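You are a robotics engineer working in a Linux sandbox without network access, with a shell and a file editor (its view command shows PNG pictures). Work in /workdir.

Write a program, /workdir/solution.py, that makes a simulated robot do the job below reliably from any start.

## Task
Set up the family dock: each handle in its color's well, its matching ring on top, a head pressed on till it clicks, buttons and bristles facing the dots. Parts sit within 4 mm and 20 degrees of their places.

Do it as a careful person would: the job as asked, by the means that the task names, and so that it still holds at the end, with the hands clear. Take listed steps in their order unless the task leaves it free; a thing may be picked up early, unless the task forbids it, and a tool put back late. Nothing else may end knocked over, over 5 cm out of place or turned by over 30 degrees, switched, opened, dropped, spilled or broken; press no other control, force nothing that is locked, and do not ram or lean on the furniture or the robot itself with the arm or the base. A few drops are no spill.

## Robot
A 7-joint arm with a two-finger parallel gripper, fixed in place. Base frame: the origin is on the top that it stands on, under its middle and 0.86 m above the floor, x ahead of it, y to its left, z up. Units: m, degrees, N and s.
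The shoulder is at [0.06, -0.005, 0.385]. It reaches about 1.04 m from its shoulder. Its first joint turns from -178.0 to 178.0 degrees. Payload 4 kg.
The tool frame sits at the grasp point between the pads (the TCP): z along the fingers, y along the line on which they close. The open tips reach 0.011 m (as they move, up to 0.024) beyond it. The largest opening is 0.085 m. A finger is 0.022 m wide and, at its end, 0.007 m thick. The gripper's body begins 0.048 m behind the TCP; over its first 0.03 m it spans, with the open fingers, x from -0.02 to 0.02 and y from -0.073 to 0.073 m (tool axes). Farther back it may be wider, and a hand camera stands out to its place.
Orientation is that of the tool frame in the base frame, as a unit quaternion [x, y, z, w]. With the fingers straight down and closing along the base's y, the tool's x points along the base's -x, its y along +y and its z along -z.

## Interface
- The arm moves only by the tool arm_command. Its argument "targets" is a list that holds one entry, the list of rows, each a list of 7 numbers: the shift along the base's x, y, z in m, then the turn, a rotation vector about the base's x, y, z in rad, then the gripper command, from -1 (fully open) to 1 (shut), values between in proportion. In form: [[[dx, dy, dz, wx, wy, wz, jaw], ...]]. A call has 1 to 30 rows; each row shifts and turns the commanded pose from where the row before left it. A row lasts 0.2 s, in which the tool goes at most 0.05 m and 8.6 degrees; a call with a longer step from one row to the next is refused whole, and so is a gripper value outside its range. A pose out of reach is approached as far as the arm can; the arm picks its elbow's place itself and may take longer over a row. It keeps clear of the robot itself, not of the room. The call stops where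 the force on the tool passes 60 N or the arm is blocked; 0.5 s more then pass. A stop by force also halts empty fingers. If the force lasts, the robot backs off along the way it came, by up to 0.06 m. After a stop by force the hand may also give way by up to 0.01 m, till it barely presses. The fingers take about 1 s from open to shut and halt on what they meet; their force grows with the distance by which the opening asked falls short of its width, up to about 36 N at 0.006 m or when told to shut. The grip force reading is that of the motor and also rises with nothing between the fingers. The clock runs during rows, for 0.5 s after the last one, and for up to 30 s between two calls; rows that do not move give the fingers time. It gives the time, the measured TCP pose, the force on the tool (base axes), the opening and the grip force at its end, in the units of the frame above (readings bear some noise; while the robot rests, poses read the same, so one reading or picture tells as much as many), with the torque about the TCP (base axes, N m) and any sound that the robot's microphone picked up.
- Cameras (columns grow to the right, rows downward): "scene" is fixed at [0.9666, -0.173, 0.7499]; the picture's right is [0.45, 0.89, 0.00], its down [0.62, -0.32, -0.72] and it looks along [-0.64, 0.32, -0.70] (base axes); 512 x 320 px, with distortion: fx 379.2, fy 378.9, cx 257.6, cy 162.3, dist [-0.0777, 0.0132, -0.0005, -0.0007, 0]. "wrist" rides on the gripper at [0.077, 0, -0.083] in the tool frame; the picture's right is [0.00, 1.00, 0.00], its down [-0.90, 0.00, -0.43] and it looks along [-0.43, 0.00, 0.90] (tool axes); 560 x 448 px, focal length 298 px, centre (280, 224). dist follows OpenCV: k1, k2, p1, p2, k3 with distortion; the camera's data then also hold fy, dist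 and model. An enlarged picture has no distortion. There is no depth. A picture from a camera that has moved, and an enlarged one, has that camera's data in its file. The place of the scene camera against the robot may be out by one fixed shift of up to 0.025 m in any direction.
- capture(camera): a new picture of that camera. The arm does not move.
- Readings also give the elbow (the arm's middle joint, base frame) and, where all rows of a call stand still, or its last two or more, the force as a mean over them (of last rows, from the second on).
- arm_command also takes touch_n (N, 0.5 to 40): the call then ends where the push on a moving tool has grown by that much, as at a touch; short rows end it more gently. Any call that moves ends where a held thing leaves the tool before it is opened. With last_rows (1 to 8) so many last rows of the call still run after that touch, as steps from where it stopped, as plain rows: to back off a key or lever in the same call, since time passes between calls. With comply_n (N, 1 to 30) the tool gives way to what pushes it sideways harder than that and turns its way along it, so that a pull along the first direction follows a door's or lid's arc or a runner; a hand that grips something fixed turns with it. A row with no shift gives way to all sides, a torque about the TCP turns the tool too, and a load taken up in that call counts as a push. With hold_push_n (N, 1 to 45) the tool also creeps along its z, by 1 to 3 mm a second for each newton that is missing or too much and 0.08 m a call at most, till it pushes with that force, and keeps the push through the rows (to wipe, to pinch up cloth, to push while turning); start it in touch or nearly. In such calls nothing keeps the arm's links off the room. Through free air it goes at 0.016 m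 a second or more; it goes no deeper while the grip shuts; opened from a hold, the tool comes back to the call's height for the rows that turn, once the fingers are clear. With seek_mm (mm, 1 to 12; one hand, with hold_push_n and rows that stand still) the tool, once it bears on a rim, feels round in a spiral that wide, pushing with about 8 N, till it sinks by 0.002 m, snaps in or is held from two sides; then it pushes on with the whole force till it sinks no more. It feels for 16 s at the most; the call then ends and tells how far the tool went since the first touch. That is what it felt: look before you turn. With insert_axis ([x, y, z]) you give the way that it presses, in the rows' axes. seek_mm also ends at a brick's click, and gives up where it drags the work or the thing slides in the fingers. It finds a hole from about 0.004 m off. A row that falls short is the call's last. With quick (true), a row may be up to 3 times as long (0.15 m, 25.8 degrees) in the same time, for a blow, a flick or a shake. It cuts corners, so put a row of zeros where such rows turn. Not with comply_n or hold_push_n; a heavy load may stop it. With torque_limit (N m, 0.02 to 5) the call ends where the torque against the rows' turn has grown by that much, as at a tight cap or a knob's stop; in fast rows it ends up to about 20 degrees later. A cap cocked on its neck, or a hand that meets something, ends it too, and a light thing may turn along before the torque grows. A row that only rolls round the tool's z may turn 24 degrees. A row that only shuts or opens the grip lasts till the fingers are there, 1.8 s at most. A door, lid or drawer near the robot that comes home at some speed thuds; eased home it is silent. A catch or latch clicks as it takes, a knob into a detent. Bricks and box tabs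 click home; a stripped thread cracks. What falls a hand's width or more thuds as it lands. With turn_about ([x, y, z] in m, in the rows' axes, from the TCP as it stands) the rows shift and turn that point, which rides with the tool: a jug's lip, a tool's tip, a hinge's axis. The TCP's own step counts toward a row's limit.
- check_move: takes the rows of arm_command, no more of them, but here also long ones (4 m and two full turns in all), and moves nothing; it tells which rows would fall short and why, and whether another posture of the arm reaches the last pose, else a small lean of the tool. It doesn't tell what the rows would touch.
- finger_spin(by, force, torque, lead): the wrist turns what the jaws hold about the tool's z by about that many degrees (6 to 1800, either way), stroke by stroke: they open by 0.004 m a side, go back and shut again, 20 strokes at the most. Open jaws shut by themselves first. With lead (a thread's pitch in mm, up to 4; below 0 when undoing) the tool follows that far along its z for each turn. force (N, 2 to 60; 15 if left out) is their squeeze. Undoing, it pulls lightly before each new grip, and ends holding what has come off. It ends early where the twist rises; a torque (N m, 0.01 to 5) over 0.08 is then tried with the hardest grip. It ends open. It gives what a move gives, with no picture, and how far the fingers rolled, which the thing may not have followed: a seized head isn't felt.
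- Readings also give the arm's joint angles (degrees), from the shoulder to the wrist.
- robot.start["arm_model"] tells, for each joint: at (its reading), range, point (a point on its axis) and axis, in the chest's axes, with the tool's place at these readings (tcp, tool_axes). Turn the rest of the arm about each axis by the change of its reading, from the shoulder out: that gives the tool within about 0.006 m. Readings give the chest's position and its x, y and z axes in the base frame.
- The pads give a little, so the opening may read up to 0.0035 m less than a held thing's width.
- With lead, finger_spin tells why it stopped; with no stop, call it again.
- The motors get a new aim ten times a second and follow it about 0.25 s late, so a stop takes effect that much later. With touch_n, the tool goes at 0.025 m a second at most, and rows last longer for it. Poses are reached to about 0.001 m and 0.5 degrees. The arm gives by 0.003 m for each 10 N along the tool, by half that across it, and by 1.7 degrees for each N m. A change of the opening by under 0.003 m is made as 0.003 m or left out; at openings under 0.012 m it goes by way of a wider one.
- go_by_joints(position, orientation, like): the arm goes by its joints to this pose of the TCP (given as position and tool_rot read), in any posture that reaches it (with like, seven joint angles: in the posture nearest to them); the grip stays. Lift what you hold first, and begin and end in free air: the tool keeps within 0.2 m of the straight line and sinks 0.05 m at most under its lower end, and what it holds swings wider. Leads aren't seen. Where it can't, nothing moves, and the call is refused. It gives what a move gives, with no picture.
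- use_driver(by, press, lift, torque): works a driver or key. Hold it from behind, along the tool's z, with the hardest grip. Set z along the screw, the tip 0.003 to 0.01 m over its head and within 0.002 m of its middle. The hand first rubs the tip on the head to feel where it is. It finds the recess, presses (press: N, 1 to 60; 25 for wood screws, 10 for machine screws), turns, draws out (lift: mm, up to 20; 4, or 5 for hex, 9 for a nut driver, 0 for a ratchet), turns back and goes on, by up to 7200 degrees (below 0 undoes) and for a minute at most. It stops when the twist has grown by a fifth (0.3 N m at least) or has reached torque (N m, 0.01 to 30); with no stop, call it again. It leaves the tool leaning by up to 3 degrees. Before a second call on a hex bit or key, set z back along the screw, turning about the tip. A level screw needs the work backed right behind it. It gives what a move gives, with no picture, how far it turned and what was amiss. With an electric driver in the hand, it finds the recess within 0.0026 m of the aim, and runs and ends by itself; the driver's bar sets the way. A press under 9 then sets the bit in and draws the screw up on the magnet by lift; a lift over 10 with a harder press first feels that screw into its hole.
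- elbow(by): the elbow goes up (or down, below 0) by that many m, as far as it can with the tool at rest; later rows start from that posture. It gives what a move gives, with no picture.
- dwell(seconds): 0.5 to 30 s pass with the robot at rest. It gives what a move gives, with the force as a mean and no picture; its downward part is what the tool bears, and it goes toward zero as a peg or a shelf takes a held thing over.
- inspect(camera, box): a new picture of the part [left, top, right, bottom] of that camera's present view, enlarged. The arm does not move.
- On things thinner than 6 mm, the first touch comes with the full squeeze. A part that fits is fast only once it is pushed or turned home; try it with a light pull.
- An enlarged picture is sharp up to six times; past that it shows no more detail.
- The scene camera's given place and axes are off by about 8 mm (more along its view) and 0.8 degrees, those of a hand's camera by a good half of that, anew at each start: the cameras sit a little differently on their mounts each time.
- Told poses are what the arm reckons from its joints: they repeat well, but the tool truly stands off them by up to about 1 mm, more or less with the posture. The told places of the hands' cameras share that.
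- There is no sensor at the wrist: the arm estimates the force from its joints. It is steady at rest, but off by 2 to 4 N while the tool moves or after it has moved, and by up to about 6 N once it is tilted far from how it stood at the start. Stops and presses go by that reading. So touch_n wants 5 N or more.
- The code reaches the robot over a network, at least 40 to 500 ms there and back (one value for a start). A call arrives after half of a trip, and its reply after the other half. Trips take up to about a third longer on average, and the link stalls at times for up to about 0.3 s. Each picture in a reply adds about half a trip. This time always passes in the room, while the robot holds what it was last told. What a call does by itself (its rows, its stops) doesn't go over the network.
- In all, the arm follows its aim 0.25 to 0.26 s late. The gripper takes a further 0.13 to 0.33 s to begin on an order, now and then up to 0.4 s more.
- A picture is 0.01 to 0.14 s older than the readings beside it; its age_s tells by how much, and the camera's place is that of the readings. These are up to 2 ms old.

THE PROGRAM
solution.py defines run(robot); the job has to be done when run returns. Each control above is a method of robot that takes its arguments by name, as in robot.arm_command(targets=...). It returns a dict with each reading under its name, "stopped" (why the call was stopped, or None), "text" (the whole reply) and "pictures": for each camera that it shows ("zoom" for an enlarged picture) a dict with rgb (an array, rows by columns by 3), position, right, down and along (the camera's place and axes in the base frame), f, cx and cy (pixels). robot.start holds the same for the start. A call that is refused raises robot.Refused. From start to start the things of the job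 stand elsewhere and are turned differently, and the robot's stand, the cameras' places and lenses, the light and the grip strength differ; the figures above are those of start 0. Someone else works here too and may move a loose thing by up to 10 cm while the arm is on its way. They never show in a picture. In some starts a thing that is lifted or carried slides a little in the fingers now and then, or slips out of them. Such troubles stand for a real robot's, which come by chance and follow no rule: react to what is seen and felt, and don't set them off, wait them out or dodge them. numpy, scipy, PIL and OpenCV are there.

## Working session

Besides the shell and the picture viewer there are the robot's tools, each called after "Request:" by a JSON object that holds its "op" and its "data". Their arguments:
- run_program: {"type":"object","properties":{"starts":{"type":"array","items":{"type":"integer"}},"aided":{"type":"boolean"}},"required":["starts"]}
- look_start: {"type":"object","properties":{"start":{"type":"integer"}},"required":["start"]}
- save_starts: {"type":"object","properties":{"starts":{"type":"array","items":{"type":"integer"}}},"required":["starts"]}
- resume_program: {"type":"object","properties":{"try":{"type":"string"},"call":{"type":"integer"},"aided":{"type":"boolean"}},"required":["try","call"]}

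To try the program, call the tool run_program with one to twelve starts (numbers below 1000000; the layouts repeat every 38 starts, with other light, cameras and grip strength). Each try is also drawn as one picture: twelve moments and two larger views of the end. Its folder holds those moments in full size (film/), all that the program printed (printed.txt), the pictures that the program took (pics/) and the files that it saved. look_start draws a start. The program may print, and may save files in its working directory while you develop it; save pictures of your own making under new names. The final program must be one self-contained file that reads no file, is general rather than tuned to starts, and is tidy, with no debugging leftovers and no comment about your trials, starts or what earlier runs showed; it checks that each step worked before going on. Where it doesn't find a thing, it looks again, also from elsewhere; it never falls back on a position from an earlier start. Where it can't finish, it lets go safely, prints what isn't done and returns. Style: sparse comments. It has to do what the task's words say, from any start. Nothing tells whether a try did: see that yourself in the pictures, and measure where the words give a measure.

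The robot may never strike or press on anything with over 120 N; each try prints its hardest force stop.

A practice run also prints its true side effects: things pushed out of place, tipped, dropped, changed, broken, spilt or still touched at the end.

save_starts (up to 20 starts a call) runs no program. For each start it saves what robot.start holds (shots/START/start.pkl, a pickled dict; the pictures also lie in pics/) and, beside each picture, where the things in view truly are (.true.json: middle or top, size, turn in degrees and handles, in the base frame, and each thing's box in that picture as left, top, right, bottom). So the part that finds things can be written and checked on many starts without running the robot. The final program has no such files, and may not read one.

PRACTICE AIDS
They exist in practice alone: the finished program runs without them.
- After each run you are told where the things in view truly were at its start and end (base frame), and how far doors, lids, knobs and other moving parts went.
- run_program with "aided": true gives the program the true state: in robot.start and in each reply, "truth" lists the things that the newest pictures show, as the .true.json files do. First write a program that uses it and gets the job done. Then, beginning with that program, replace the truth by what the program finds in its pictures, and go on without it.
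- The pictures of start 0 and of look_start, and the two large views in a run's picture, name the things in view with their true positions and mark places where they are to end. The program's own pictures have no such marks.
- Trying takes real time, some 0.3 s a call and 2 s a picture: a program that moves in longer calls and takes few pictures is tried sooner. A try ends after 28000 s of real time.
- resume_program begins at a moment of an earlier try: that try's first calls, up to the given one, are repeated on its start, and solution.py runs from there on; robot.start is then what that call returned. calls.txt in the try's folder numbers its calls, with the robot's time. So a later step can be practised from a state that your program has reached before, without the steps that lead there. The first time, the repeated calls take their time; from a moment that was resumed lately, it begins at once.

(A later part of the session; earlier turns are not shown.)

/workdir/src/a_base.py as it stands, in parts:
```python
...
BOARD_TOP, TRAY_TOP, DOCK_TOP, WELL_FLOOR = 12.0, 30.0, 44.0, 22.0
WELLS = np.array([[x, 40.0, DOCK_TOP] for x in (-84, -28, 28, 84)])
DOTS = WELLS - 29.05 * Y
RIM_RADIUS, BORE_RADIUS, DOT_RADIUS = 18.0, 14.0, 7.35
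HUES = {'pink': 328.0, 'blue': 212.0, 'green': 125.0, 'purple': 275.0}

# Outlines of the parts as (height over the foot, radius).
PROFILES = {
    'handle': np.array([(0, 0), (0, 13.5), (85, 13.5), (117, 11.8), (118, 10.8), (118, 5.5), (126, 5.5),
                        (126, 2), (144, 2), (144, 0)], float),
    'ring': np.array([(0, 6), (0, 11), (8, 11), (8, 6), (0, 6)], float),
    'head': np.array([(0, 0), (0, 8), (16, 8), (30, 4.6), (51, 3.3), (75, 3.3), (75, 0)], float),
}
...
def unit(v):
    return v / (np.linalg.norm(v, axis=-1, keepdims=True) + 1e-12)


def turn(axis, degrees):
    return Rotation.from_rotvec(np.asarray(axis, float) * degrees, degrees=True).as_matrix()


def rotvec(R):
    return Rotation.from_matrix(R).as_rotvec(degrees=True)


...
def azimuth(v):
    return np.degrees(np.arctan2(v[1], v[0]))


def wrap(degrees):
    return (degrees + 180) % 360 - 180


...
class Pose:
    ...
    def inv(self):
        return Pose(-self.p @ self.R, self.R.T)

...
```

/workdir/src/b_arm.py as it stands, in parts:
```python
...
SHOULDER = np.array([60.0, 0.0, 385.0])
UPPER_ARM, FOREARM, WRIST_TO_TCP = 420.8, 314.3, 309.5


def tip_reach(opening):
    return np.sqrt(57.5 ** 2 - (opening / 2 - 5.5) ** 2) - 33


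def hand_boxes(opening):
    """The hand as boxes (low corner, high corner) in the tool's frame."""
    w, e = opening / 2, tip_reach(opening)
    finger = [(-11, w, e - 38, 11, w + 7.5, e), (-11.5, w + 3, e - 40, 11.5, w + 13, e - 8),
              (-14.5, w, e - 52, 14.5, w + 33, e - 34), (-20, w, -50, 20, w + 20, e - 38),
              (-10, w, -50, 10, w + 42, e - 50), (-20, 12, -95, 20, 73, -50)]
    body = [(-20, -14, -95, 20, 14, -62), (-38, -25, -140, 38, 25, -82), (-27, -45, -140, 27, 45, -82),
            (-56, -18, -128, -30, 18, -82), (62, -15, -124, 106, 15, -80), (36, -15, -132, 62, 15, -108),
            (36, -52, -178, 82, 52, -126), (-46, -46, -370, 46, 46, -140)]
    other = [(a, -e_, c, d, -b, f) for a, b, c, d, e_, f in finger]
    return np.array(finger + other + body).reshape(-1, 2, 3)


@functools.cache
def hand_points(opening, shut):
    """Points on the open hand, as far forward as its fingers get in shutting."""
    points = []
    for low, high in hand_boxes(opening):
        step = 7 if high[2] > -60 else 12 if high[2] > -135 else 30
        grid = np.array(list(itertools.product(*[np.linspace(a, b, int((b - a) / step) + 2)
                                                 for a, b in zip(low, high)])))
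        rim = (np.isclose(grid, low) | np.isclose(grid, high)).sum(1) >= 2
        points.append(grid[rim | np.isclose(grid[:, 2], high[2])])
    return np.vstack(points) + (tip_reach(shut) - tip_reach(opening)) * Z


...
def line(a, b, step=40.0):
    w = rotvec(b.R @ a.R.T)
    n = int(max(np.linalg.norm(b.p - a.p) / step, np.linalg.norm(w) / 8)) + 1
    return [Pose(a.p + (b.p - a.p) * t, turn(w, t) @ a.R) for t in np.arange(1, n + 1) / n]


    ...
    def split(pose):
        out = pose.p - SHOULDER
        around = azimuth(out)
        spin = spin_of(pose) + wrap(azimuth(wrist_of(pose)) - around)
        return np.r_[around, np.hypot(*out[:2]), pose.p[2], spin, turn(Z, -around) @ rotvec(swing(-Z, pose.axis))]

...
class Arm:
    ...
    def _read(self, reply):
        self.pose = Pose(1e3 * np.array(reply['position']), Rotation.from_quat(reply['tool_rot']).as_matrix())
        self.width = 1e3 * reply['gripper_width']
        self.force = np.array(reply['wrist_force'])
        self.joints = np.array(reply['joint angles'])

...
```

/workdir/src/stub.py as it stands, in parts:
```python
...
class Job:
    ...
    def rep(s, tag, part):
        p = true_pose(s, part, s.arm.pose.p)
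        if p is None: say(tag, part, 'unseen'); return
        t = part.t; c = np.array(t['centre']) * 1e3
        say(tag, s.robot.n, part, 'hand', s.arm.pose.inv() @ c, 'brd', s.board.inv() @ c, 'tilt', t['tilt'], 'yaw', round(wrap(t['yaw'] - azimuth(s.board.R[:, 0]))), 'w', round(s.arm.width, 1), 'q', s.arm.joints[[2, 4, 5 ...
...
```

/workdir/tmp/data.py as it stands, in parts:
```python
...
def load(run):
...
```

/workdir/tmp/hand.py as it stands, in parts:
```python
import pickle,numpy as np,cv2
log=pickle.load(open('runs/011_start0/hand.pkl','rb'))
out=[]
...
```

```bash
cd /workdir; python3 - <<'E'
import sys,glob; sys.path.insert(0,'tmp'); from data import *
seen={}
for run,o in (('runs/013_start26',(0.48,0.245)),('runs/013_start22',(0.48,0.245)),('runs/012_start2',(0.43,0.245))):
    for e in load(run):
        for t in e['truth']:
            if any(k in t['name'] for k in ('handle','ring','head')): continue
            c=(np.array(t['centre'])-[*o,0])*1e3; k=(t['name'],tuple((c/20).round()))
            if k not in seen: seen[k]=1; print(t['name'],c.round(),t.get('size'),t.get('yaw'),t.get('foot_top_z'))
E
```

```text
nail lamp timer key [-418.  203.   86.] None None None
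nail lamp [-390.  188.   42.] [0.192, 0.205, 0.083] 0.0 [0.0, 0.083]
charger switch [-220.  220.   27.] None None None
battery charger plug [-200.  431.  192.] [0.028, 0.04, 0.028] 0.0 [0.172, 0.212]
toothbrush parts board [ 0.  0. 15.] [0.54, 0.2, 0.03] 0.0 [0.0, 0.03]
family dock [ 0. 33. 28.] [0.236, 0.066, 0.032] 0.0 [0.012, 0.044]
shaker start key [-45. 165.  35.] None None None
gel nail swatch [-340.  -23.    4.] [0.093, 0.016, 0.008] 90.0 [0.0, 0.008]
shaker cradle [-28. 210.  49.] None None None
rechargeable battery [ 16. 241.  58.] [0.014, 0.014, 0.048] 90.0 [0.034, 0.083]
brush washer key [140. 165.  38.] None None None
brush washer [160. 218.  73.] [0.11, 0.145, 0.145] 0.0 [0.0, 0.145]
face mask box [148. 330. 545.] [0.1, 0.03, 0.09] -5.0 [0.5, 0.59]
polish shaker [-20. 203.  30.] [0.11, 0.115, 0.059] 0.0 [0.0, 0.059]
gel nail swatch [-400.  -23.    4.] [0.093, 0.016, 0.008] 90.0 [0.0, 0.008]
beaker [490. -35.  43.] [0.076, 0.076, 0.085] 90.0 [0.0, 0.085]
toothbrush dock [320. 295.  21.] [0.08, 0.08, 0.042] 0.0 [0.0, 0.042]
flosser switch [455. 197.  38.] None None None
gauze box [ 34. 332. 543.] [0.085, 0.04, 0.085] -8.0 [0.5, 0.585]
beaker [490. -35.  43.] [0.076, 0.076, 0.085] 90.0 [0.0, 0.085]
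battery charger [-180.  248.   24.] [0.132, 0.085, 0.047] 0.0 [0.0, 0.047]
```

View /workdir/tmp/m2.png

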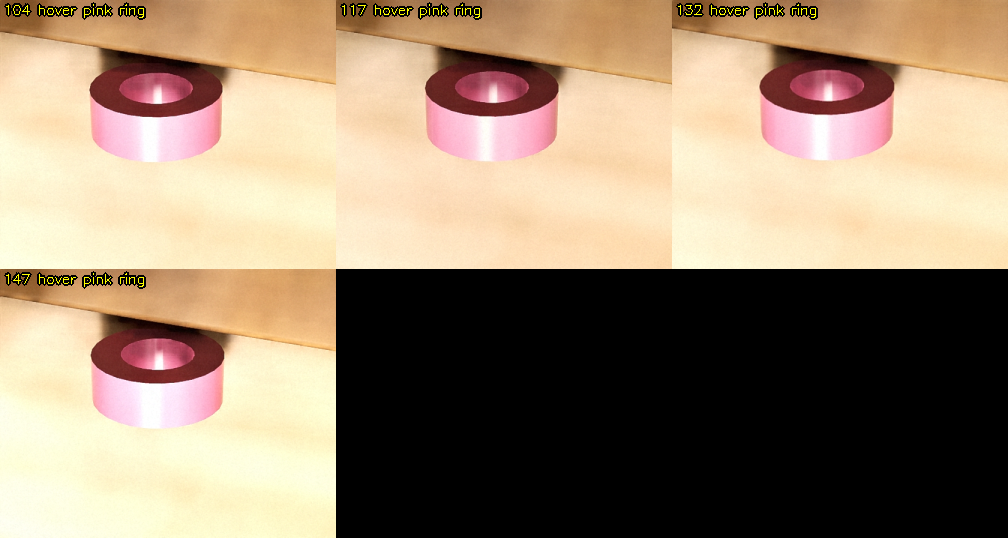

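View /workdir/tmp/m1.png

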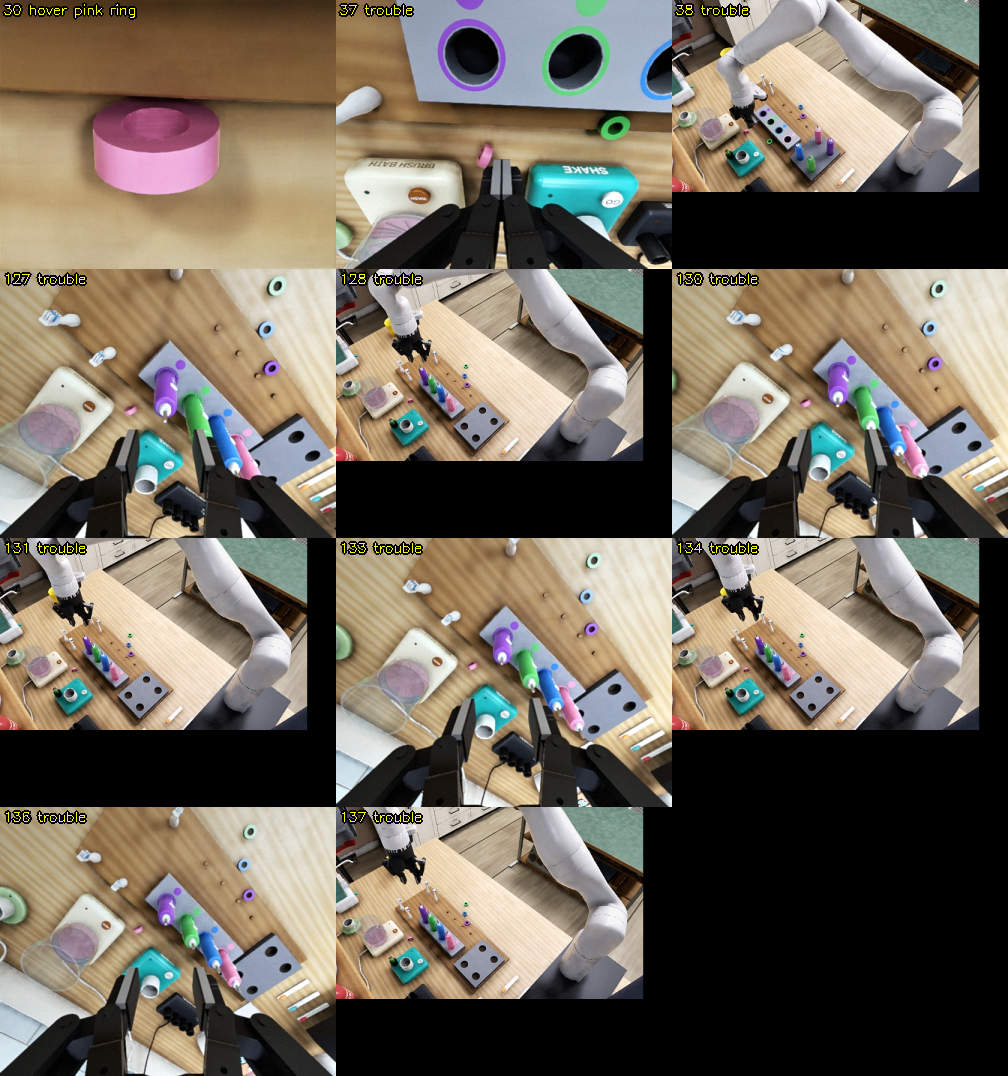

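```bash
cd /workdir; cat > tmp/rect.py <<'E'
import sys,pickle; sys.path.insert(0,'tmp'); from data import *
from scipy.spatial.transform import Rotation as Rot
def rect(c,im,o,yaw,z,xr,yr,s=1.0,st=50):
    R=Rot.from_euler('z',yaw,degrees=True).as_matrix()
    yy,xx=np.mgrid[yr[1]:yr[0]:-1/s,xr[0]:xr[1]:1/s]
    P=np.stack([xx,yy,0*xx+z],-1)/1e3@R.T+[*o,0]
    d=(P-c['position'])@np.c_[c['right'],c['down'],c['along']]
    uv=(d[...,:2]/d[...,2:]*c['f']+[c['cx'],c['cy']]).astype(np.float32)
    out=cv2.remap(im,uv[...,0],uv[...,1],cv2.INTER_CUBIC)
    for x in range(xr[0],xr[1],st): cv2.line(out,(int((x-xr[0])*s),0),(int((x-xr[0])*s),9999),(255,0,0),1); cv2.putText(out,str(x),(int((x-xr[0])*s)+2,12),0,0.4,(0,0,255),1)
    for y in range(yr[0],yr[1],st): cv2.line(out,(0,int((yr[1]-y)*s)),(9999,int((yr[1]-y)*s)),(255,0,0),1); cv2.putText(out,str(y),(2,int((yr[1]-y)*s)-2),0,0.4,(0,0,255),1)
    return out
log=pickle.load(open('runs/011_start0/hand.pkl','rb'))
a=[rect(log[i][4],log[i][4]['rgb'],(0,0),0,z,(-150,300),(-200,300)) for i,z in ((4,100),(5,100))]
D=[e for e in load('runs/013_start9') if e['tag']=='survey']
a.append(rect(D[0]['pic'],rgb(D[0]),(0,0),0,100,(-150,300),(-200,300)))
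b=[rect(log[i][4],log[i][4]['rgb'],(0.48,0.195),0,z,xr,(-150,350)) for i,z,xr in ((5,20,(-500,-50)),(6,145,(-100,350)),(4,145,(-100,350)))]
cv2.imwrite('tmp/m1.png',np.vstack([np.hstack(a),np.hstack(b)])[...,::-1])
E
python3 tmp/rect.py
```

```text
(no output)
```

View /workdir/tmp/m1.png

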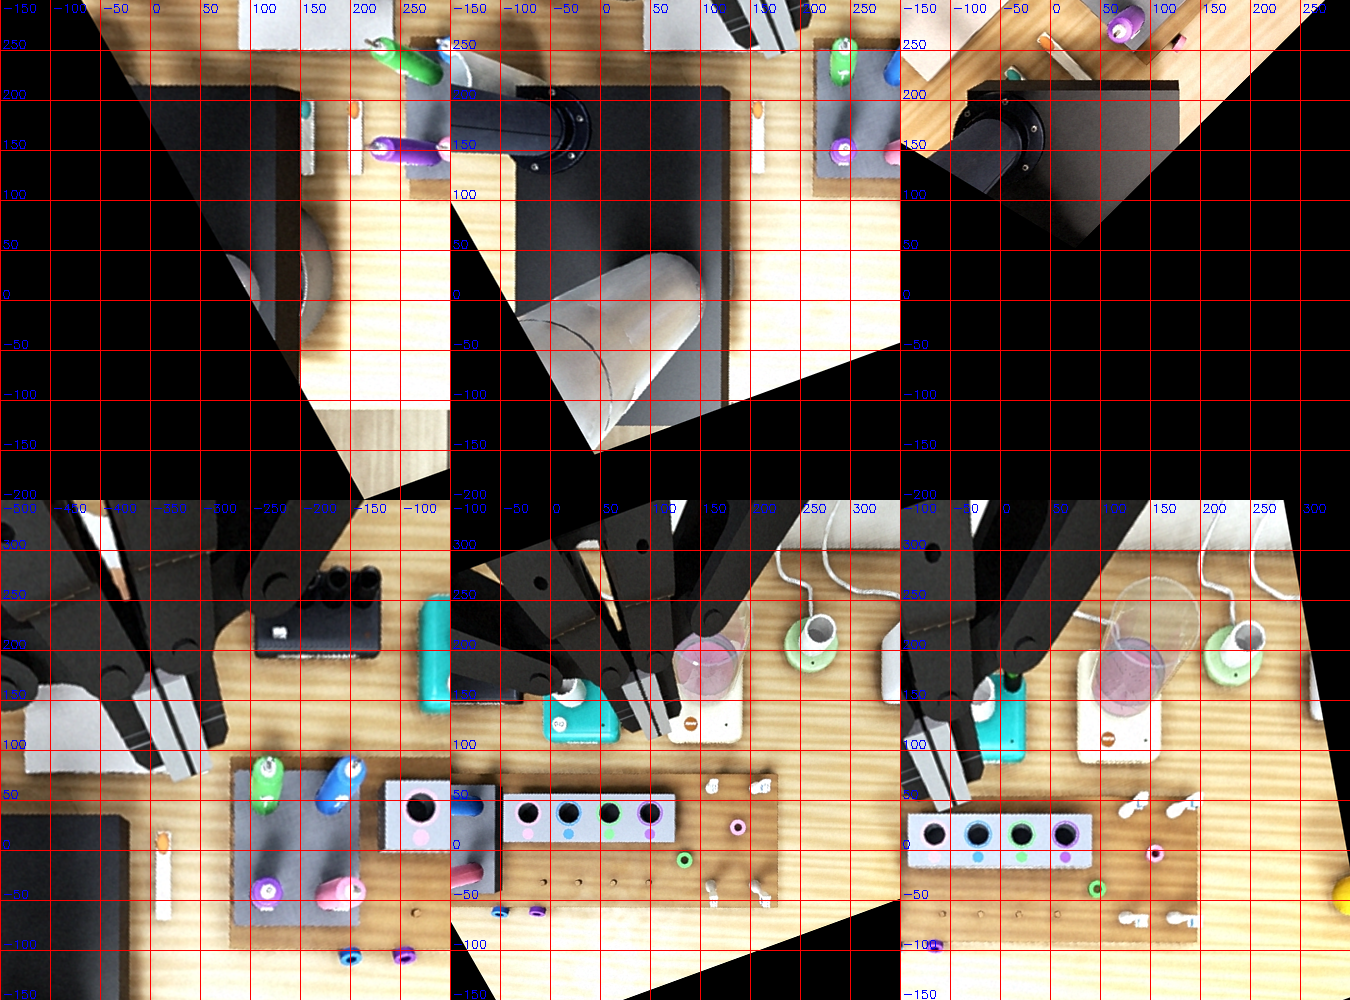

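```bash
cd /workdir; python3 -c "
import pickle
d=pickle.load(open('shots/3/start.pkl','rb'))
for c,p in d['pictures'].items(): print(c,{k:v for k,v in p.items() if k!='rgb'})
"; cat > src/c_eye.py <<'E'
# ---------------------------------------------------------------- seeing

HUES = {'pink': (307, 366), 'blue': (194, 232), 'green': (85, 155), 'purple': (252, 300)}
LEAST_CHROMA = {'pink': 0.12, 'blue': 0.3, 'green': 0.22, 'purple': 0.27}
BRISTLES = np.array([[(-5.3, -12, 51), (5.3, 2.5, 75)]])


def ramp(x, middle, width):
    return np.clip((x - middle) / width + 0.5, 0, 1)


class View:
    """A picture with its camera. `fix` is the camera's true pose against its told one."""

    def __init__(self, picture, fix, mount=None, opening=None):
        axes = np.c_[picture['right'], picture['down'], picture['along']]
        self.told = Pose(1e3 * np.array(picture['position']), Rotation.from_matrix(axes).as_matrix())
        self.fix, self.opening = fix, opening
        self.tool = mount and self.told @ mount.inv()
        self.rgb = np.asarray(picture['rgb'], np.float32) / 255
        self.size = np.array(self.rgb.shape[1::-1])
        self.f, self.middle = picture['f'], np.array([picture['cx'], picture['cy']])
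        self.k1, self.k2 = (list(picture.get('dist', ())) + [0, 0])[:2]
        self.layers = {}

    @property
    def pose(self):
        return self.told @ self.fix

    def project(self, points):
        local = self.pose.inv() @ points
        flat = local[..., :2] / np.maximum(local[..., 2:], 1)
        if self.k1:
            square = np.minimum((flat ** 2).sum(-1, keepdims=True), 1.5)
            flat = flat * (1 + self.k1 * square + self.k2 * square ** 2)
        return flat * self.f + self.middle - 0.5

    def cast(self, pixels, height):
        """Where the pixels' rays come down to the height."""
        flat = (np.asarray(pixels) + 0.5 - self.middle) / self.f
        rays = np.concatenate([flat, np.ones_like(flat[..., :1])], -1) @ self.pose.R.T
        return self.pose.p + rays * (height - self.pose.p[2]) / np.minimum(rays[..., 2:], -0.05)

    def grain(self, point):
        """The size of a pixel at the point."""
        return (self.pose.inv() @ point)[2] / self.f

    def layer(self, name):
        """The picture as one quantity: the likeness to a colour, darkness, chroma or plain tones."""
        if name not in self.layers:
            rgb = cv2.GaussianBlur(self.rgb, (0, 0), 0.8)
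            high, low = rgb.max(2), rgb.min(2)
            chroma = (high - low) / (high + 0.06)
            if name in HUES:
                start, end = HUES[name]
                off = np.abs(wrap(cv2.cvtColor(rgb, cv2.COLOR_RGB2HSV)[..., 0] - (start + end) / 2))
                image = ramp(-off, (start - end) / 2, 12) * ramp(chroma, LEAST_CHROMA[name], LEAST_CHROMA[name] * 0.7)
            else:
                image = {'white': 2.5 * (0.4 * low - chroma), 'dark': -np.log(high + 0.05), 'tones': rgb,
                         'chroma': rgb - rgb.mean(2, keepdims=True)}[name]
            self.layers[name] = image.astype(np.float32)
        return self.layers[name]

    def read(self, name, points):
        return sample(self.layer(name), self.project(points))

    def sees(self, points):
        """Which of the points are in the picture and not behind the fingers."""
        pixels = self.project(points)
        seen = ((pixels > 2) & (pixels < self.size - 3)).all(-1)
        if self.tool:
            local = self.tool.inv()
            seen &= ~blocked(local @ points, local @ self.pose.p, finger_boxes(self.opening) + [[-0.7] * 3, [0.7] * 3])
        return seen


def sample(image, pixels):
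    flat = pixels.reshape(-1, 2).astype(np.float32)
    flat = np.pad(flat, ((0, -len(flat) % 1024), (0, 0))).reshape(-1, 1024, 2)
    values = cv2.remap(image, flat, None, cv2.INTER_LINEAR, borderMode=cv2.BORDER_REPLICATE)
    return values.reshape(-1, *image.shape[2:])[:pixels.size // 2].reshape(pixels.shape[:-1] + image.shape[2:])


def blocked(points, eye, boxes):
    """Whether a box lies between each of the points and the eye."""
    way = (eye - points)[..., None, None, :]
    t = (boxes - points[..., None, None, :]) / np.where(np.abs(way) < 1e-9, 1e-9, way)
    enter, leave = t.min(-2).max(-1), t.max(-2).min(-1)
    return ((enter < leave) & (leave > 0) & (enter < 1)).any(-1)


def around(angles):
    return np.stack([np.cos(angles), np.sin(angles), 0 * angles], -1)


def inside(kind, points):
    profile = PROFILES[kind]
    radius, height = np.hypot(points[..., 0], points[..., 1]), points[..., 2]
    outer = np.interp(height, *profile[1:-1].T[:, :2 if kind == 'ring' else None], left=0, right=0)
    return (radius < outer - 0.1) & (radius >= profile[0, 1])


def outline(kind, pose, view):
    """The part's visible edges: points, outward directions across the line of sight, and which are silhouette."""
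    profile, eye = PROFILES[kind], pose.inv() @ view.pose.p
    normals = unit(np.diff(profile, axis=0)) * [1, -1]
    edges = []
    for i, (height, radius) in enumerate(profile[:-1]):
        before, after, (next_height, next_radius) = normals[i - 1], normals[i], profile[i + 1]
        if radius > 0:
            out = around(np.linspace(0, 2 * np.pi, int(12 + 4 * radius), endpoint=False))
            points = out * radius + height * Z
            faces = [out * n[0] + n[1] * Z for n in (before, after)]
            facing = [((eye - points) * face).sum(1) > 0 for face in faces]
            across = unit(np.cross(np.cross(Z, out), eye - points))
            across *= np.sign((across * (faces[0] + faces[1])).sum(1, keepdims=True))
            rim = facing[0] != facing[1]
            keep = rim | (facing[0] & (before @ after < 0.5))
            edges.append((points[keep], across[keep], rim[keep]))
        if next_height > height:
            t = np.linspace(0, 1, int((next_height - height) / 2) + 3)[1:-1]
            heights, radii = height + t * (next_height - height), radius + t * (next_radius - radius)
            cosine = (radii - after[1] / after[0] * (eye[2] - heights)) / (np.hypot(*eye[:2]) + 1e-9)
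            keep = np.abs(cosine) < 0.95
            for side in (-1, 1):
                out = around(np.arctan2(eye[1], eye[0]) + side * np.arccos(cosine[keep]))
                edges.append((out * radii[keep, None] + heights[keep, None] * Z, out * after[0] + after[1] * Z,
                              np.ones(keep.sum(), bool)))
    points, across, rim = (np.concatenate(column) for column in zip(*edges))
    sight = points[:, None] + unit(eye - points)[:, None] * np.geomspace(0.5, 150, 45)[:, None]
    keep = ~inside(kind, sight).any(1)
    if kind == 'head':
        keep &= ~blocked(points, eye, BRISTLES + [[-1.0] * 3, [1.0] * 3])
    whole = keep.sum()
    keep &= view.sees(pose @ points)
    return pose @ points[keep], across[keep] @ pose.R.T, rim[keep], keep.sum() / max(whole, 1)


def find_edges(view, layer, points, across, reach):
    """How far along `across` the picture's edges lie from the points, and how strong they are."""
    grain = view.grain(points.mean(0))
    step = max(grain / 2, reach / 20)
    offsets = step * np.arange(-int(reach / step) - 3, int(reach / step) + 4)
    values = view.read(layer, points[:, None] + across[:, None] * offsets[:, None])
    fall = values[:, :-4] - values[:, 4:]
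    fall = np.linalg.norm(fall, axis=2) if fall.ndim == 3 else np.clip(fall, 0, None)
    offsets, rows = offsets[2:-2], np.arange(len(points))
    peak = np.zeros_like(fall)
    peak[:, 1:-1] = fall[:, 1:-1] * (fall[:, 1:-1] >= np.maximum(fall[:, :-2], fall[:, 2:]))
    best = np.clip((np.sqrt(peak) / (1 + (offsets / reach) ** 2)).argmax(1), 1, len(offsets) - 2)
    a, b, c = fall[rows, best - 1], fall[rows, best], fall[rows, best + 1]
    return offsets[best] + step * np.clip((a - c) / (2 * (a - 2 * b + c) - 1e-9), -1, 1), peak[rows, best]


def robust_solve(rows, offsets, weights, noise, prior, slack):
    """The small motion that explains the offsets; prior and slack are its expected value and spread."""
    step = np.zeros(rows.shape[1])
    for scale in (8, 4, 2, 1.5, 1.5):
        w = weights / (1 + ((offsets - rows @ step) / (scale * noise)) ** 2) / noise ** 2
        step = np.linalg.solve(rows.T @ (rows * w[:, None]) + np.diag(slack ** -2.0),
                               rows.T @ (w * offsets) + prior * slack ** -2.0)
    return step


def motion_rows(points, across, frame):
    """How the points move along `across` with a shift (mm) and a turn (degrees) of the frame."""
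    return np.c_[across @ frame.R, np.radians(np.cross(points - frame.p, across) @ frame.R)]


def moved(pose, frame, step):
    return frame @ Pose(step[:3], turn(step[3:6], 1)) @ frame.inv() @ pose


def shift_search(view, layer, points, across, span, depth=1.5):
    """The shift across the line of sight at which the layer falls most across the outline, and by how much."""
    middle = points.mean(0)
    grain = view.grain(middle)
    depth = max(depth, 1.2 * grain)
    step = max(0.7 * depth, span / 25)
    grid = np.mgrid[-span:span + step:step, -span:span + step:step].reshape(2, -1).T / grain
    every = slice(None, None, len(points) // 70 + 1)
    sides = [sample(view.layer(layer), view.project(points[every] + s * depth * across[every]) + grid[:, None])
             for s in (-1, 1)]
    score = np.clip(sides[0] - sides[1], -0.5, 0.7).mean(1)
    return view.pose.R[:, :2] @ grid[score.argmax()] * grain, score.max()


def fit(part, start, view, slack, reach, prior=None, frame=None):
    """Fits the part's outline to the picture; gives the pose and the share of the outline that matches."""
    pose, prior = start, prior or start
    frame = frame or Pose(start @ (part.length / 2 * Z))
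    grain = view.grain(frame.p)
    fine = max(0.5, 1.5 * grain)
    stages = [(part.colour, r) for r in (reach, reach / 2, reach / 4) if r > fine] + [('tones', 2 * fine), ('tones', fine)]
    noise = max(0.06, 0.35 * grain)
    for layer, span in stages:
        points, across, rim, share = outline(part.kind, pose, view)
        if layer != 'tones':
            points, across, rim = points[rim], across[rim], rim[rim]
        if len(points) < 12:
            return start, 0.0
        offsets, strength = find_edges(view, layer, points, across, span)
        weights = ramp(strength, *((0.06, 0.08) if layer == 'tones' else (0.2, 0.3))) * 40 / len(points)
        back = frame.inv() @ prior @ pose.inv() @ frame
        step = robust_solve(np.c_[motion_rows(points, across, frame), rim], offsets, weights, max(noise, span / 8),
                            np.r_[back.p, rotvec(back.R), 0], np.r_[slack, 0.3 * grain])
        pose = moved(pose, frame, step)
    points, across, rim, share = outline(part.kind, pose, view)
    if len(points) < 12:
        return start, 0.0
    offsets, strength = find_edges(view, 'tones', points, across, fine)
    sharp = ramp(strength, 0.05, 0.04) * ramp(-np.abs(offsets), -0.6 * fine, 0.4 * fine)
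    within = view.read(part.colour, points[rim] - 2 * fine * across[rim])
    tinted = ramp(within, -0.6, 0.4) if part.colour == 'white' else within
    return pose, sharp.mean() * min(1.0, 1.6 * tinted.mean()) * min(1.0, 3 * share)


def spot_dock(view, middle, span):
    """The board's pose from four dark wells in a row with coloured dots before them, and how sure that is."""
    cell = 2.0
    grid = np.mgrid[-span:span:cell, -span:span:cell].transpose(2, 1, 0) + middle[:2]
    points = np.dstack([grid, np.full(grid.shape[:2], DOCK_TOP)])
    pixels = view.project(points)
    shown = ((pixels > 0) & (pixels < view.size - 1)).all(-1)
    dark = sample(view.layer('dark'), pixels)
    tint = np.linalg.norm(sample(view.layer('chroma'), pixels) - cv2.medianBlur(sample(view.layer('chroma'), pixels), 5) * 0, axis=2)
    coloured = sum(sample(view.layer(colour), pixels) for colour in HUES)
    core = cv2.blur(dark, (7, 7))
    darkest = np.max([np.roll(cv2.blur(dark, (3, 3)), np.rint(o[:2] * 21 / cell).astype(int), (0, 1))
                      for o in around(np.arange(8) * np.pi / 4)], 0)
    wells = cv2.GaussianBlur(np.clip(core - darkest, -0.3, 1.0) * shown, (0, 0), 1.0).astype(np.float32)
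    dots = cv2.blur(coloured, (5, 5))
    seeds = np.argwhere(wells > max(0.1, np.quantile(wells, 0.998)))[:, ::-1]
    if not len(seeds):
        return None, 0.0
    best = (None, 0.0)
    for yaw in np.arange(0, 360, 1.5):
        R = turn(Z, yaw)
        w, d = (sample(image, seeds[:, None] + ((spots - WELLS[1]) @ R.T)[:, :2] / cell)
                for image, spots in ((wells, WELLS), (dots, DOTS)))
        score = (0.6 * w.min(1) + 0.4 * w.mean(1)) * (0.3 + d.mean(1))
        if score.max() > best[1]:
            x, y = seeds[score.argmax()]
            best = Pose(points[y, x] - R @ WELLS[1], R), score.max()
    return best


def circle(centre, radius, view):
    out = around(np.linspace(0, 2 * np.pi, int(3 * radius), endpoint=False))
    points = centre + radius * out
    across = unit(np.cross(np.cross(Z, out), view.pose.p - points))
    return points, across * np.sign((across * out).sum(1, keepdims=True))


def calibrate(views, board, fix, fix_slack, coarse=True):
    """Fits the board's pose and the camera's fix to the dock's wells, rims and dots in the views."""
    start = board
    for span in [None] * (2 if coarse else 0) + [2.0, 1.2, 0.8]:
        rows, offsets, weights = [], [], []
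        dock = Pose(board @ WELLS.mean(0))
        for view in views:
            view.fix = fix
            marks = [(w, BORE_RADIUS + 0.5) for w in WELLS] if span is None else \
                [(w, RIM_RADIUS) for w in WELLS] + [(d, DOT_RADIUS) for d in DOTS]
            for centre, radius in marks:
                points, across = circle(board @ centre, radius, view)
                seen = view.sees(points)
                if span is None:
                    shift, score = shift_search(view, 'dark', points, across, 16)
                    found, weight = across @ shift, seen * ramp(score, 0.4, 0.2)
                else:
                    found, strength = find_edges(view, 'chroma', points, across, span)
                    weight = seen * ramp(strength, 0.04, 0.04)
                rows.append(np.c_[motion_rows(points, across, dock), -motion_rows(points, across, view.pose),
                                  np.full(len(points), radius == RIM_RADIUS), np.full(len(points), radius == DOT_RADIUS)])
                offsets.append(found)
                weights.append(weight * 4 / len(points))
        rows, offsets, weights = map(np.concatenate, (rows, offsets, weights))
        prior = np.zeros(14)
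        prior[2] = start.p[2] - board.p[2]
        slack = np.r_[30, 30, 1.0, 1e-3, 1e-3, 5, fix_slack, 0.3, 0.3]
        step = robust_solve(rows, offsets, weights, (span or 6) / 6, prior, slack)
        board, fix = moved(board, dock, step), fix @ Pose(step[6:9], turn(step[9:12], 1))
    for view in views:
        view.fix = fix
    return board, fix, np.average(np.abs(offsets - rows @ step) < 0.35, weights=weights + 1e-3), (step, offsets - rows @ step, weights)


E
python3 - <<'E'
s=open('/workdir/src/b_arm.py').read()
a=s.index('def hand_boxes('); b=s.index('@functools.cache')
s=s[:a]+'''def finger_boxes(opening):
    """Both fingers as boxes (low corner, high corner) in the tool's frame."""
    w, e = opening / 2, tip_reach(opening)
    one = np.array([(-11, w, e - 38, 11, w + 7.5, e), (-11.5, w + 3, e - 40, 11.5, w + 13, e - 8),
                    (-14.5, w, e - 52, 14.5, w + 33, e - 34), (-20, w, -50, 20, w + 20, e - 38),
                    (-10, w, -50, 10, w + 42, e - 50), (-20, 12, -95, 20, 73, -50)]).reshape(-1, 2, 3)
    return np.sort(np.concatenate([one, one * [1, -1, 1]]), axis=1)


'''+s[b:]
s=s.replace("for low, high in hand_boxes(opening):","for low, high in [*finger_boxes(opening), *HAND_BODY]:")
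s=s.replace("UPPER_ARM, FOREARM, WRIST_TO_TCP = 420.8, 314.3, 309.5\n","""UPPER_ARM, FOREARM, WRIST_TO_TCP = 420.8, 314.3, 309.5
HAND_BODY = np.array([(-20, -14, -95, 20, 14, -62), (-38, -25, -140, 38, 25, -82), (-27, -45, -140, 27, 45, -82),
                      (-56, -18, -128, -30, 18, -82), (62, -15, -124, 106, 15, -80), (36, -15, -132, 62, 15, -108),
                      (36, -52, -178, 82, 52, -126), (-46, -46, -370, 46, 46, -140)]).reshape(-1, 2, 3)
""")
open('/workdir/src/b_arm.py','w').write(s)
s=open('/workdir/src/a_base.py').read()
s=s.replace("HUES = {'pink': 328.0, 'blue': 212.0, 'green': 125.0, 'purple': 275.0}\n","")
open('/workdir/src/a_base.py','w').write(s)
E
cat > tmp/vis.py <<'E'
import sys,json,time,pickle,glob
sys.path.insert(0,'/workdir/tmp')
from data import *
import os
for n in ('a_base','b_arm','c_eye','d_plan'):
    exec(compile(open(f'/workdir/src/{n}.py').read(),n,'exec'))
np.set_printoptions(suppress=True,precision=2,linewidth=200)
I=Pose([0,0,0])
def true_board(things):
    p=[t for t in things if 'handle' in t['name']][0]; R=turn(Z,p['yaw'])
    HP=dict(zip(HUES,[(-170,-45),(-170,50),(-235,50),(-235,-45)]))
    return Pose(np.array([*p['centre'][:2],0])*1e3-R@[*HP[p['name'].split()[0]],0],R)
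def tool_of(rep): return Pose(1e3*np.array(rep['position']),Rotation.from_quat(rep['tool_rot']).as_matrix())
def mkview(e,fix,mount):
    return View(dict(e['pic'],rgb=rgb(e)),fix,mount,e['last']['gripper_width']*1e3)
def draw(view,pts,col=(255,0,0),im=None):
    im=(view.rgb*255).astype(np.uint8).copy() if im is None else im
    for u,v in view.project(pts): cv2.circle(im,(int(round(u*16)),int(round(v*16))),14,col,-1,cv2.LINE_AA,4)
    return im
E
cat > tmp/t3.py <<'E'
exec(open('/workdir/tmp/vis.py').read())
for s in range(40):
    d=pickle.load(open(f'shots/{s}/start.pkl','rb'))
    B=true_board(json.load(open(f'shots/{s}/pics/000_scene.true.json'))['things'])
    t0=time.time(); out=[]
    for c in ('scene','wrist'):
        v=View(d['pictures'][c],I); b,sc=spot_dock(v,np.array([60,0,0]),850)
        out.append(f"{c} {sc:.2f} "+('' if b is None else f"{B.inv()@(b@WELLS.mean(0))-WELLS.mean(0)} {wrap(azimuth(b.R[:,0])-azimuth(B.R[:,0])):.0f}"))
    print(s,*out,round(time.time()-t0,1))
E
python3 tmp/t3.py
```

```text
scene {'position': array([-0.0993,  0.3867,  0.8185]), 'right': array([-0.4984, -0.8669,  0.    ]), 'down': array([-0.6487,  0.373 , -0.6634]), 'along': array([ 0.5751, -0.3307, -0.7483]), 'f': 393.8, 'cx': 257.6, 'cy': 162.3, 'fy': 393.5, 'dist': array([-0.0777,  0.0132, -0.0005, -0.0007,  0.    ]), 'model': 'radial', 'age_s': 0.047}
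wrist {'position': array([0.4648, 0.031 , 0.3824]), 'right': array([5.0e-04, 1.0e+00, 1.7e-03]), 'down': array([ 0.9018, -0.0012,  0.4322]), 'along': array([ 0.4322,  0.0012, -0.9018]), 'f': 298.5, 'cx': 280.0, 'cy': 224.0, 'age_s': 0.042}
0 scene 1.00 [ 4. 11.  0.] 0 wrist 0.02 [451.91  28.8    0.  ] -4 0.7
1 scene 1.12 [-16.85  25.28   0.  ] -2 wrist 0.03 [83.85 27.15  0.  ] 90 0.6
2 scene 0.90 [-22.01   7.73   0.  ] 2 wrist 1.22 [ 6. -1.  0.] 0 0.6
3 scene 1.14 [18. -5.  0.] 0 wrist 0.38 [2. 3. 0.] 0 0.6
4 scene 0.79 [12. 11.  0.] 0 wrist 0.70 [-12.01   6.27   0.  ] -2 0.6
5 scene 1.07 [12.86 -0.85  0.  ] 0 wrist 0.27 [ 1.54 -9.34  0.  ] 0 0.6
6 scene 1.19 [-8.01 13.73  0.  ] 2 wrist 1.03 [-4.  5.  0.] 0 0.6
7 scene 0.99 [-22. -11.   0.] 0 wrist 0.02 [71.97 23.14  0.  ] 111 0.5
8 scene 0.72 [-30.01  30.27   0.  ] -2 wrist 1.29 [-2. -3.  0.] 0 0.6
9 scene 1.04 [-30.29  24.58   0.  ] -2 wrist 1.15 [-6.24  4.1   0.  ] 0 0.6
10 scene 1.18 [5.08 4.1  0.  ] 0 wrist 1.17 [-3.41  1.27  0.  ] 0 0.6
11 scene 1.10 [16. 15.  0.] 0 wrist 0.21 [-6.  9.  0.] 0 0.6
12 scene 0.71 [-9.78 11.19  0.  ] 2 wrist 1.15 [-4.11 -0.85  0.  ] 0 0.6
13 scene 1.26 [10.  3.  0.] 0 wrist 0.21 [-0.01 -0.27  0.  ] 2 0.5
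14 scene 1.05 [-12.  27.   0.] 0 wrist 1.15 [2. 1. 0.] 0 0.6
15 scene 1.21 [24. -5.  0.] 0 wrist 0.01 [ 384.81 -166.26    0.  ] 42 0.5
16 scene 1.19 [ 4. 11.  0.] 0 wrist 0.56 [-8.  7.  0.] 0 0.6
17 scene 1.09 [10.02 29.53  0.  ] -2 wrist 1.27 [-2.7  -2.27  0.  ] 0 0.6
18 scene 0.87 [11.44 28.84  0.  ] 0 wrist 1.16 [-6.94  7.63  0.  ] 0 0.5
19 scene 0.95 [ 5.79 34.5   0.  ] 0 wrist 1.12 [-2.7  -2.27  0.  ] 0 0.6
20 scene 1.16 [ 0. -1.  0.] 0 wrist 0.97 [-4.01 -3.73  0.  ] -2 0.6
21 scene 0.96 [-28.  -7.   0.] 0 wrist 0.01 [ 180.31 -812.27    0.  ] -44 0.5
22 scene 0.67 [ 28. -11.   0.] 0 wrist 0.81 [ -0.01 -10.27   0.  ] 2 0.5
23 scene 1.10 [-6. -3.  0.] 0 wrist 0.02 [79.28 24.87  0.  ] 112 0.6
24 scene 0.94 [42. -1.  0.] 0 wrist 1.27 [0. 3. 0.] 0 0.6
25 scene 1.06 [ 9.99 -9.73  0.  ] -2 wrist 0.68 [-0.01 -4.27  0.  ] 2 0.5
26 scene 1.10 [-8. 15.  0.] 0 wrist 1.20 [ 3.99 -3.73  0.  ] -2 0.6
27 scene 0.93 [-1.29 16.12  0.  ] 0 wrist 1.28 [5.79 3.39 0.  ] 0 0.6
28 scene 1.22 [-18.  -5.   0.] 0 wrist 0.02 [-227.95  -84.27    0.  ] -65 0.6
29 scene 1.15 [ 8. 15.  0.] 0 wrist 0.02 [ 172.18 -834.29    0.  ] -50 0.5
30 scene 1.22 [3.66 5.51 0.  ] 0 wrist 1.25 [-1.99  5.51  0.  ] 0 0.6
31 scene 1.18 [-20.   3.   0.] 0 wrist 1.28 [-2. -1.  0.] 0 0.6
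32 scene 0.46 [16. 49.  0.] 0 wrist 1.00 [0. 7. 0.] 0 0.6
33 scene 1.07 [ 20. -19.   0.] -0 wrist 1.17 [ 2. -1.  0.] -0 0.6
34 scene 0.99 [-22.5   20.36   0.  ] 0 wrist 1.09 [-5.53  6.22  0.  ] 0 0.6
35 scene 0.99 [ 5.78 23.92  0.  ] 2 wrist 1.27 [4.37 7.63 0.  ] 0 0.6
36 scene 0.99 [-8. -1.  0.] 0 wrist 0.61 [-6.01 11.73  0.  ] 2 0.6
37 scene 1.19 [4. 1. 0.] 0 wrist 1.22 [-12.   1.   0.] 0 0.6
38 scene 1.07 [7.99 7.73 0.  ] 2 wrist 1.05 [ 2. -1.  0.] 0 0.6
39 scene 1.16 [-5.53  3.39  0.  ] 0 wrist 0.39 [ 1.54 -0.85  0.  ] 0 0.6
```

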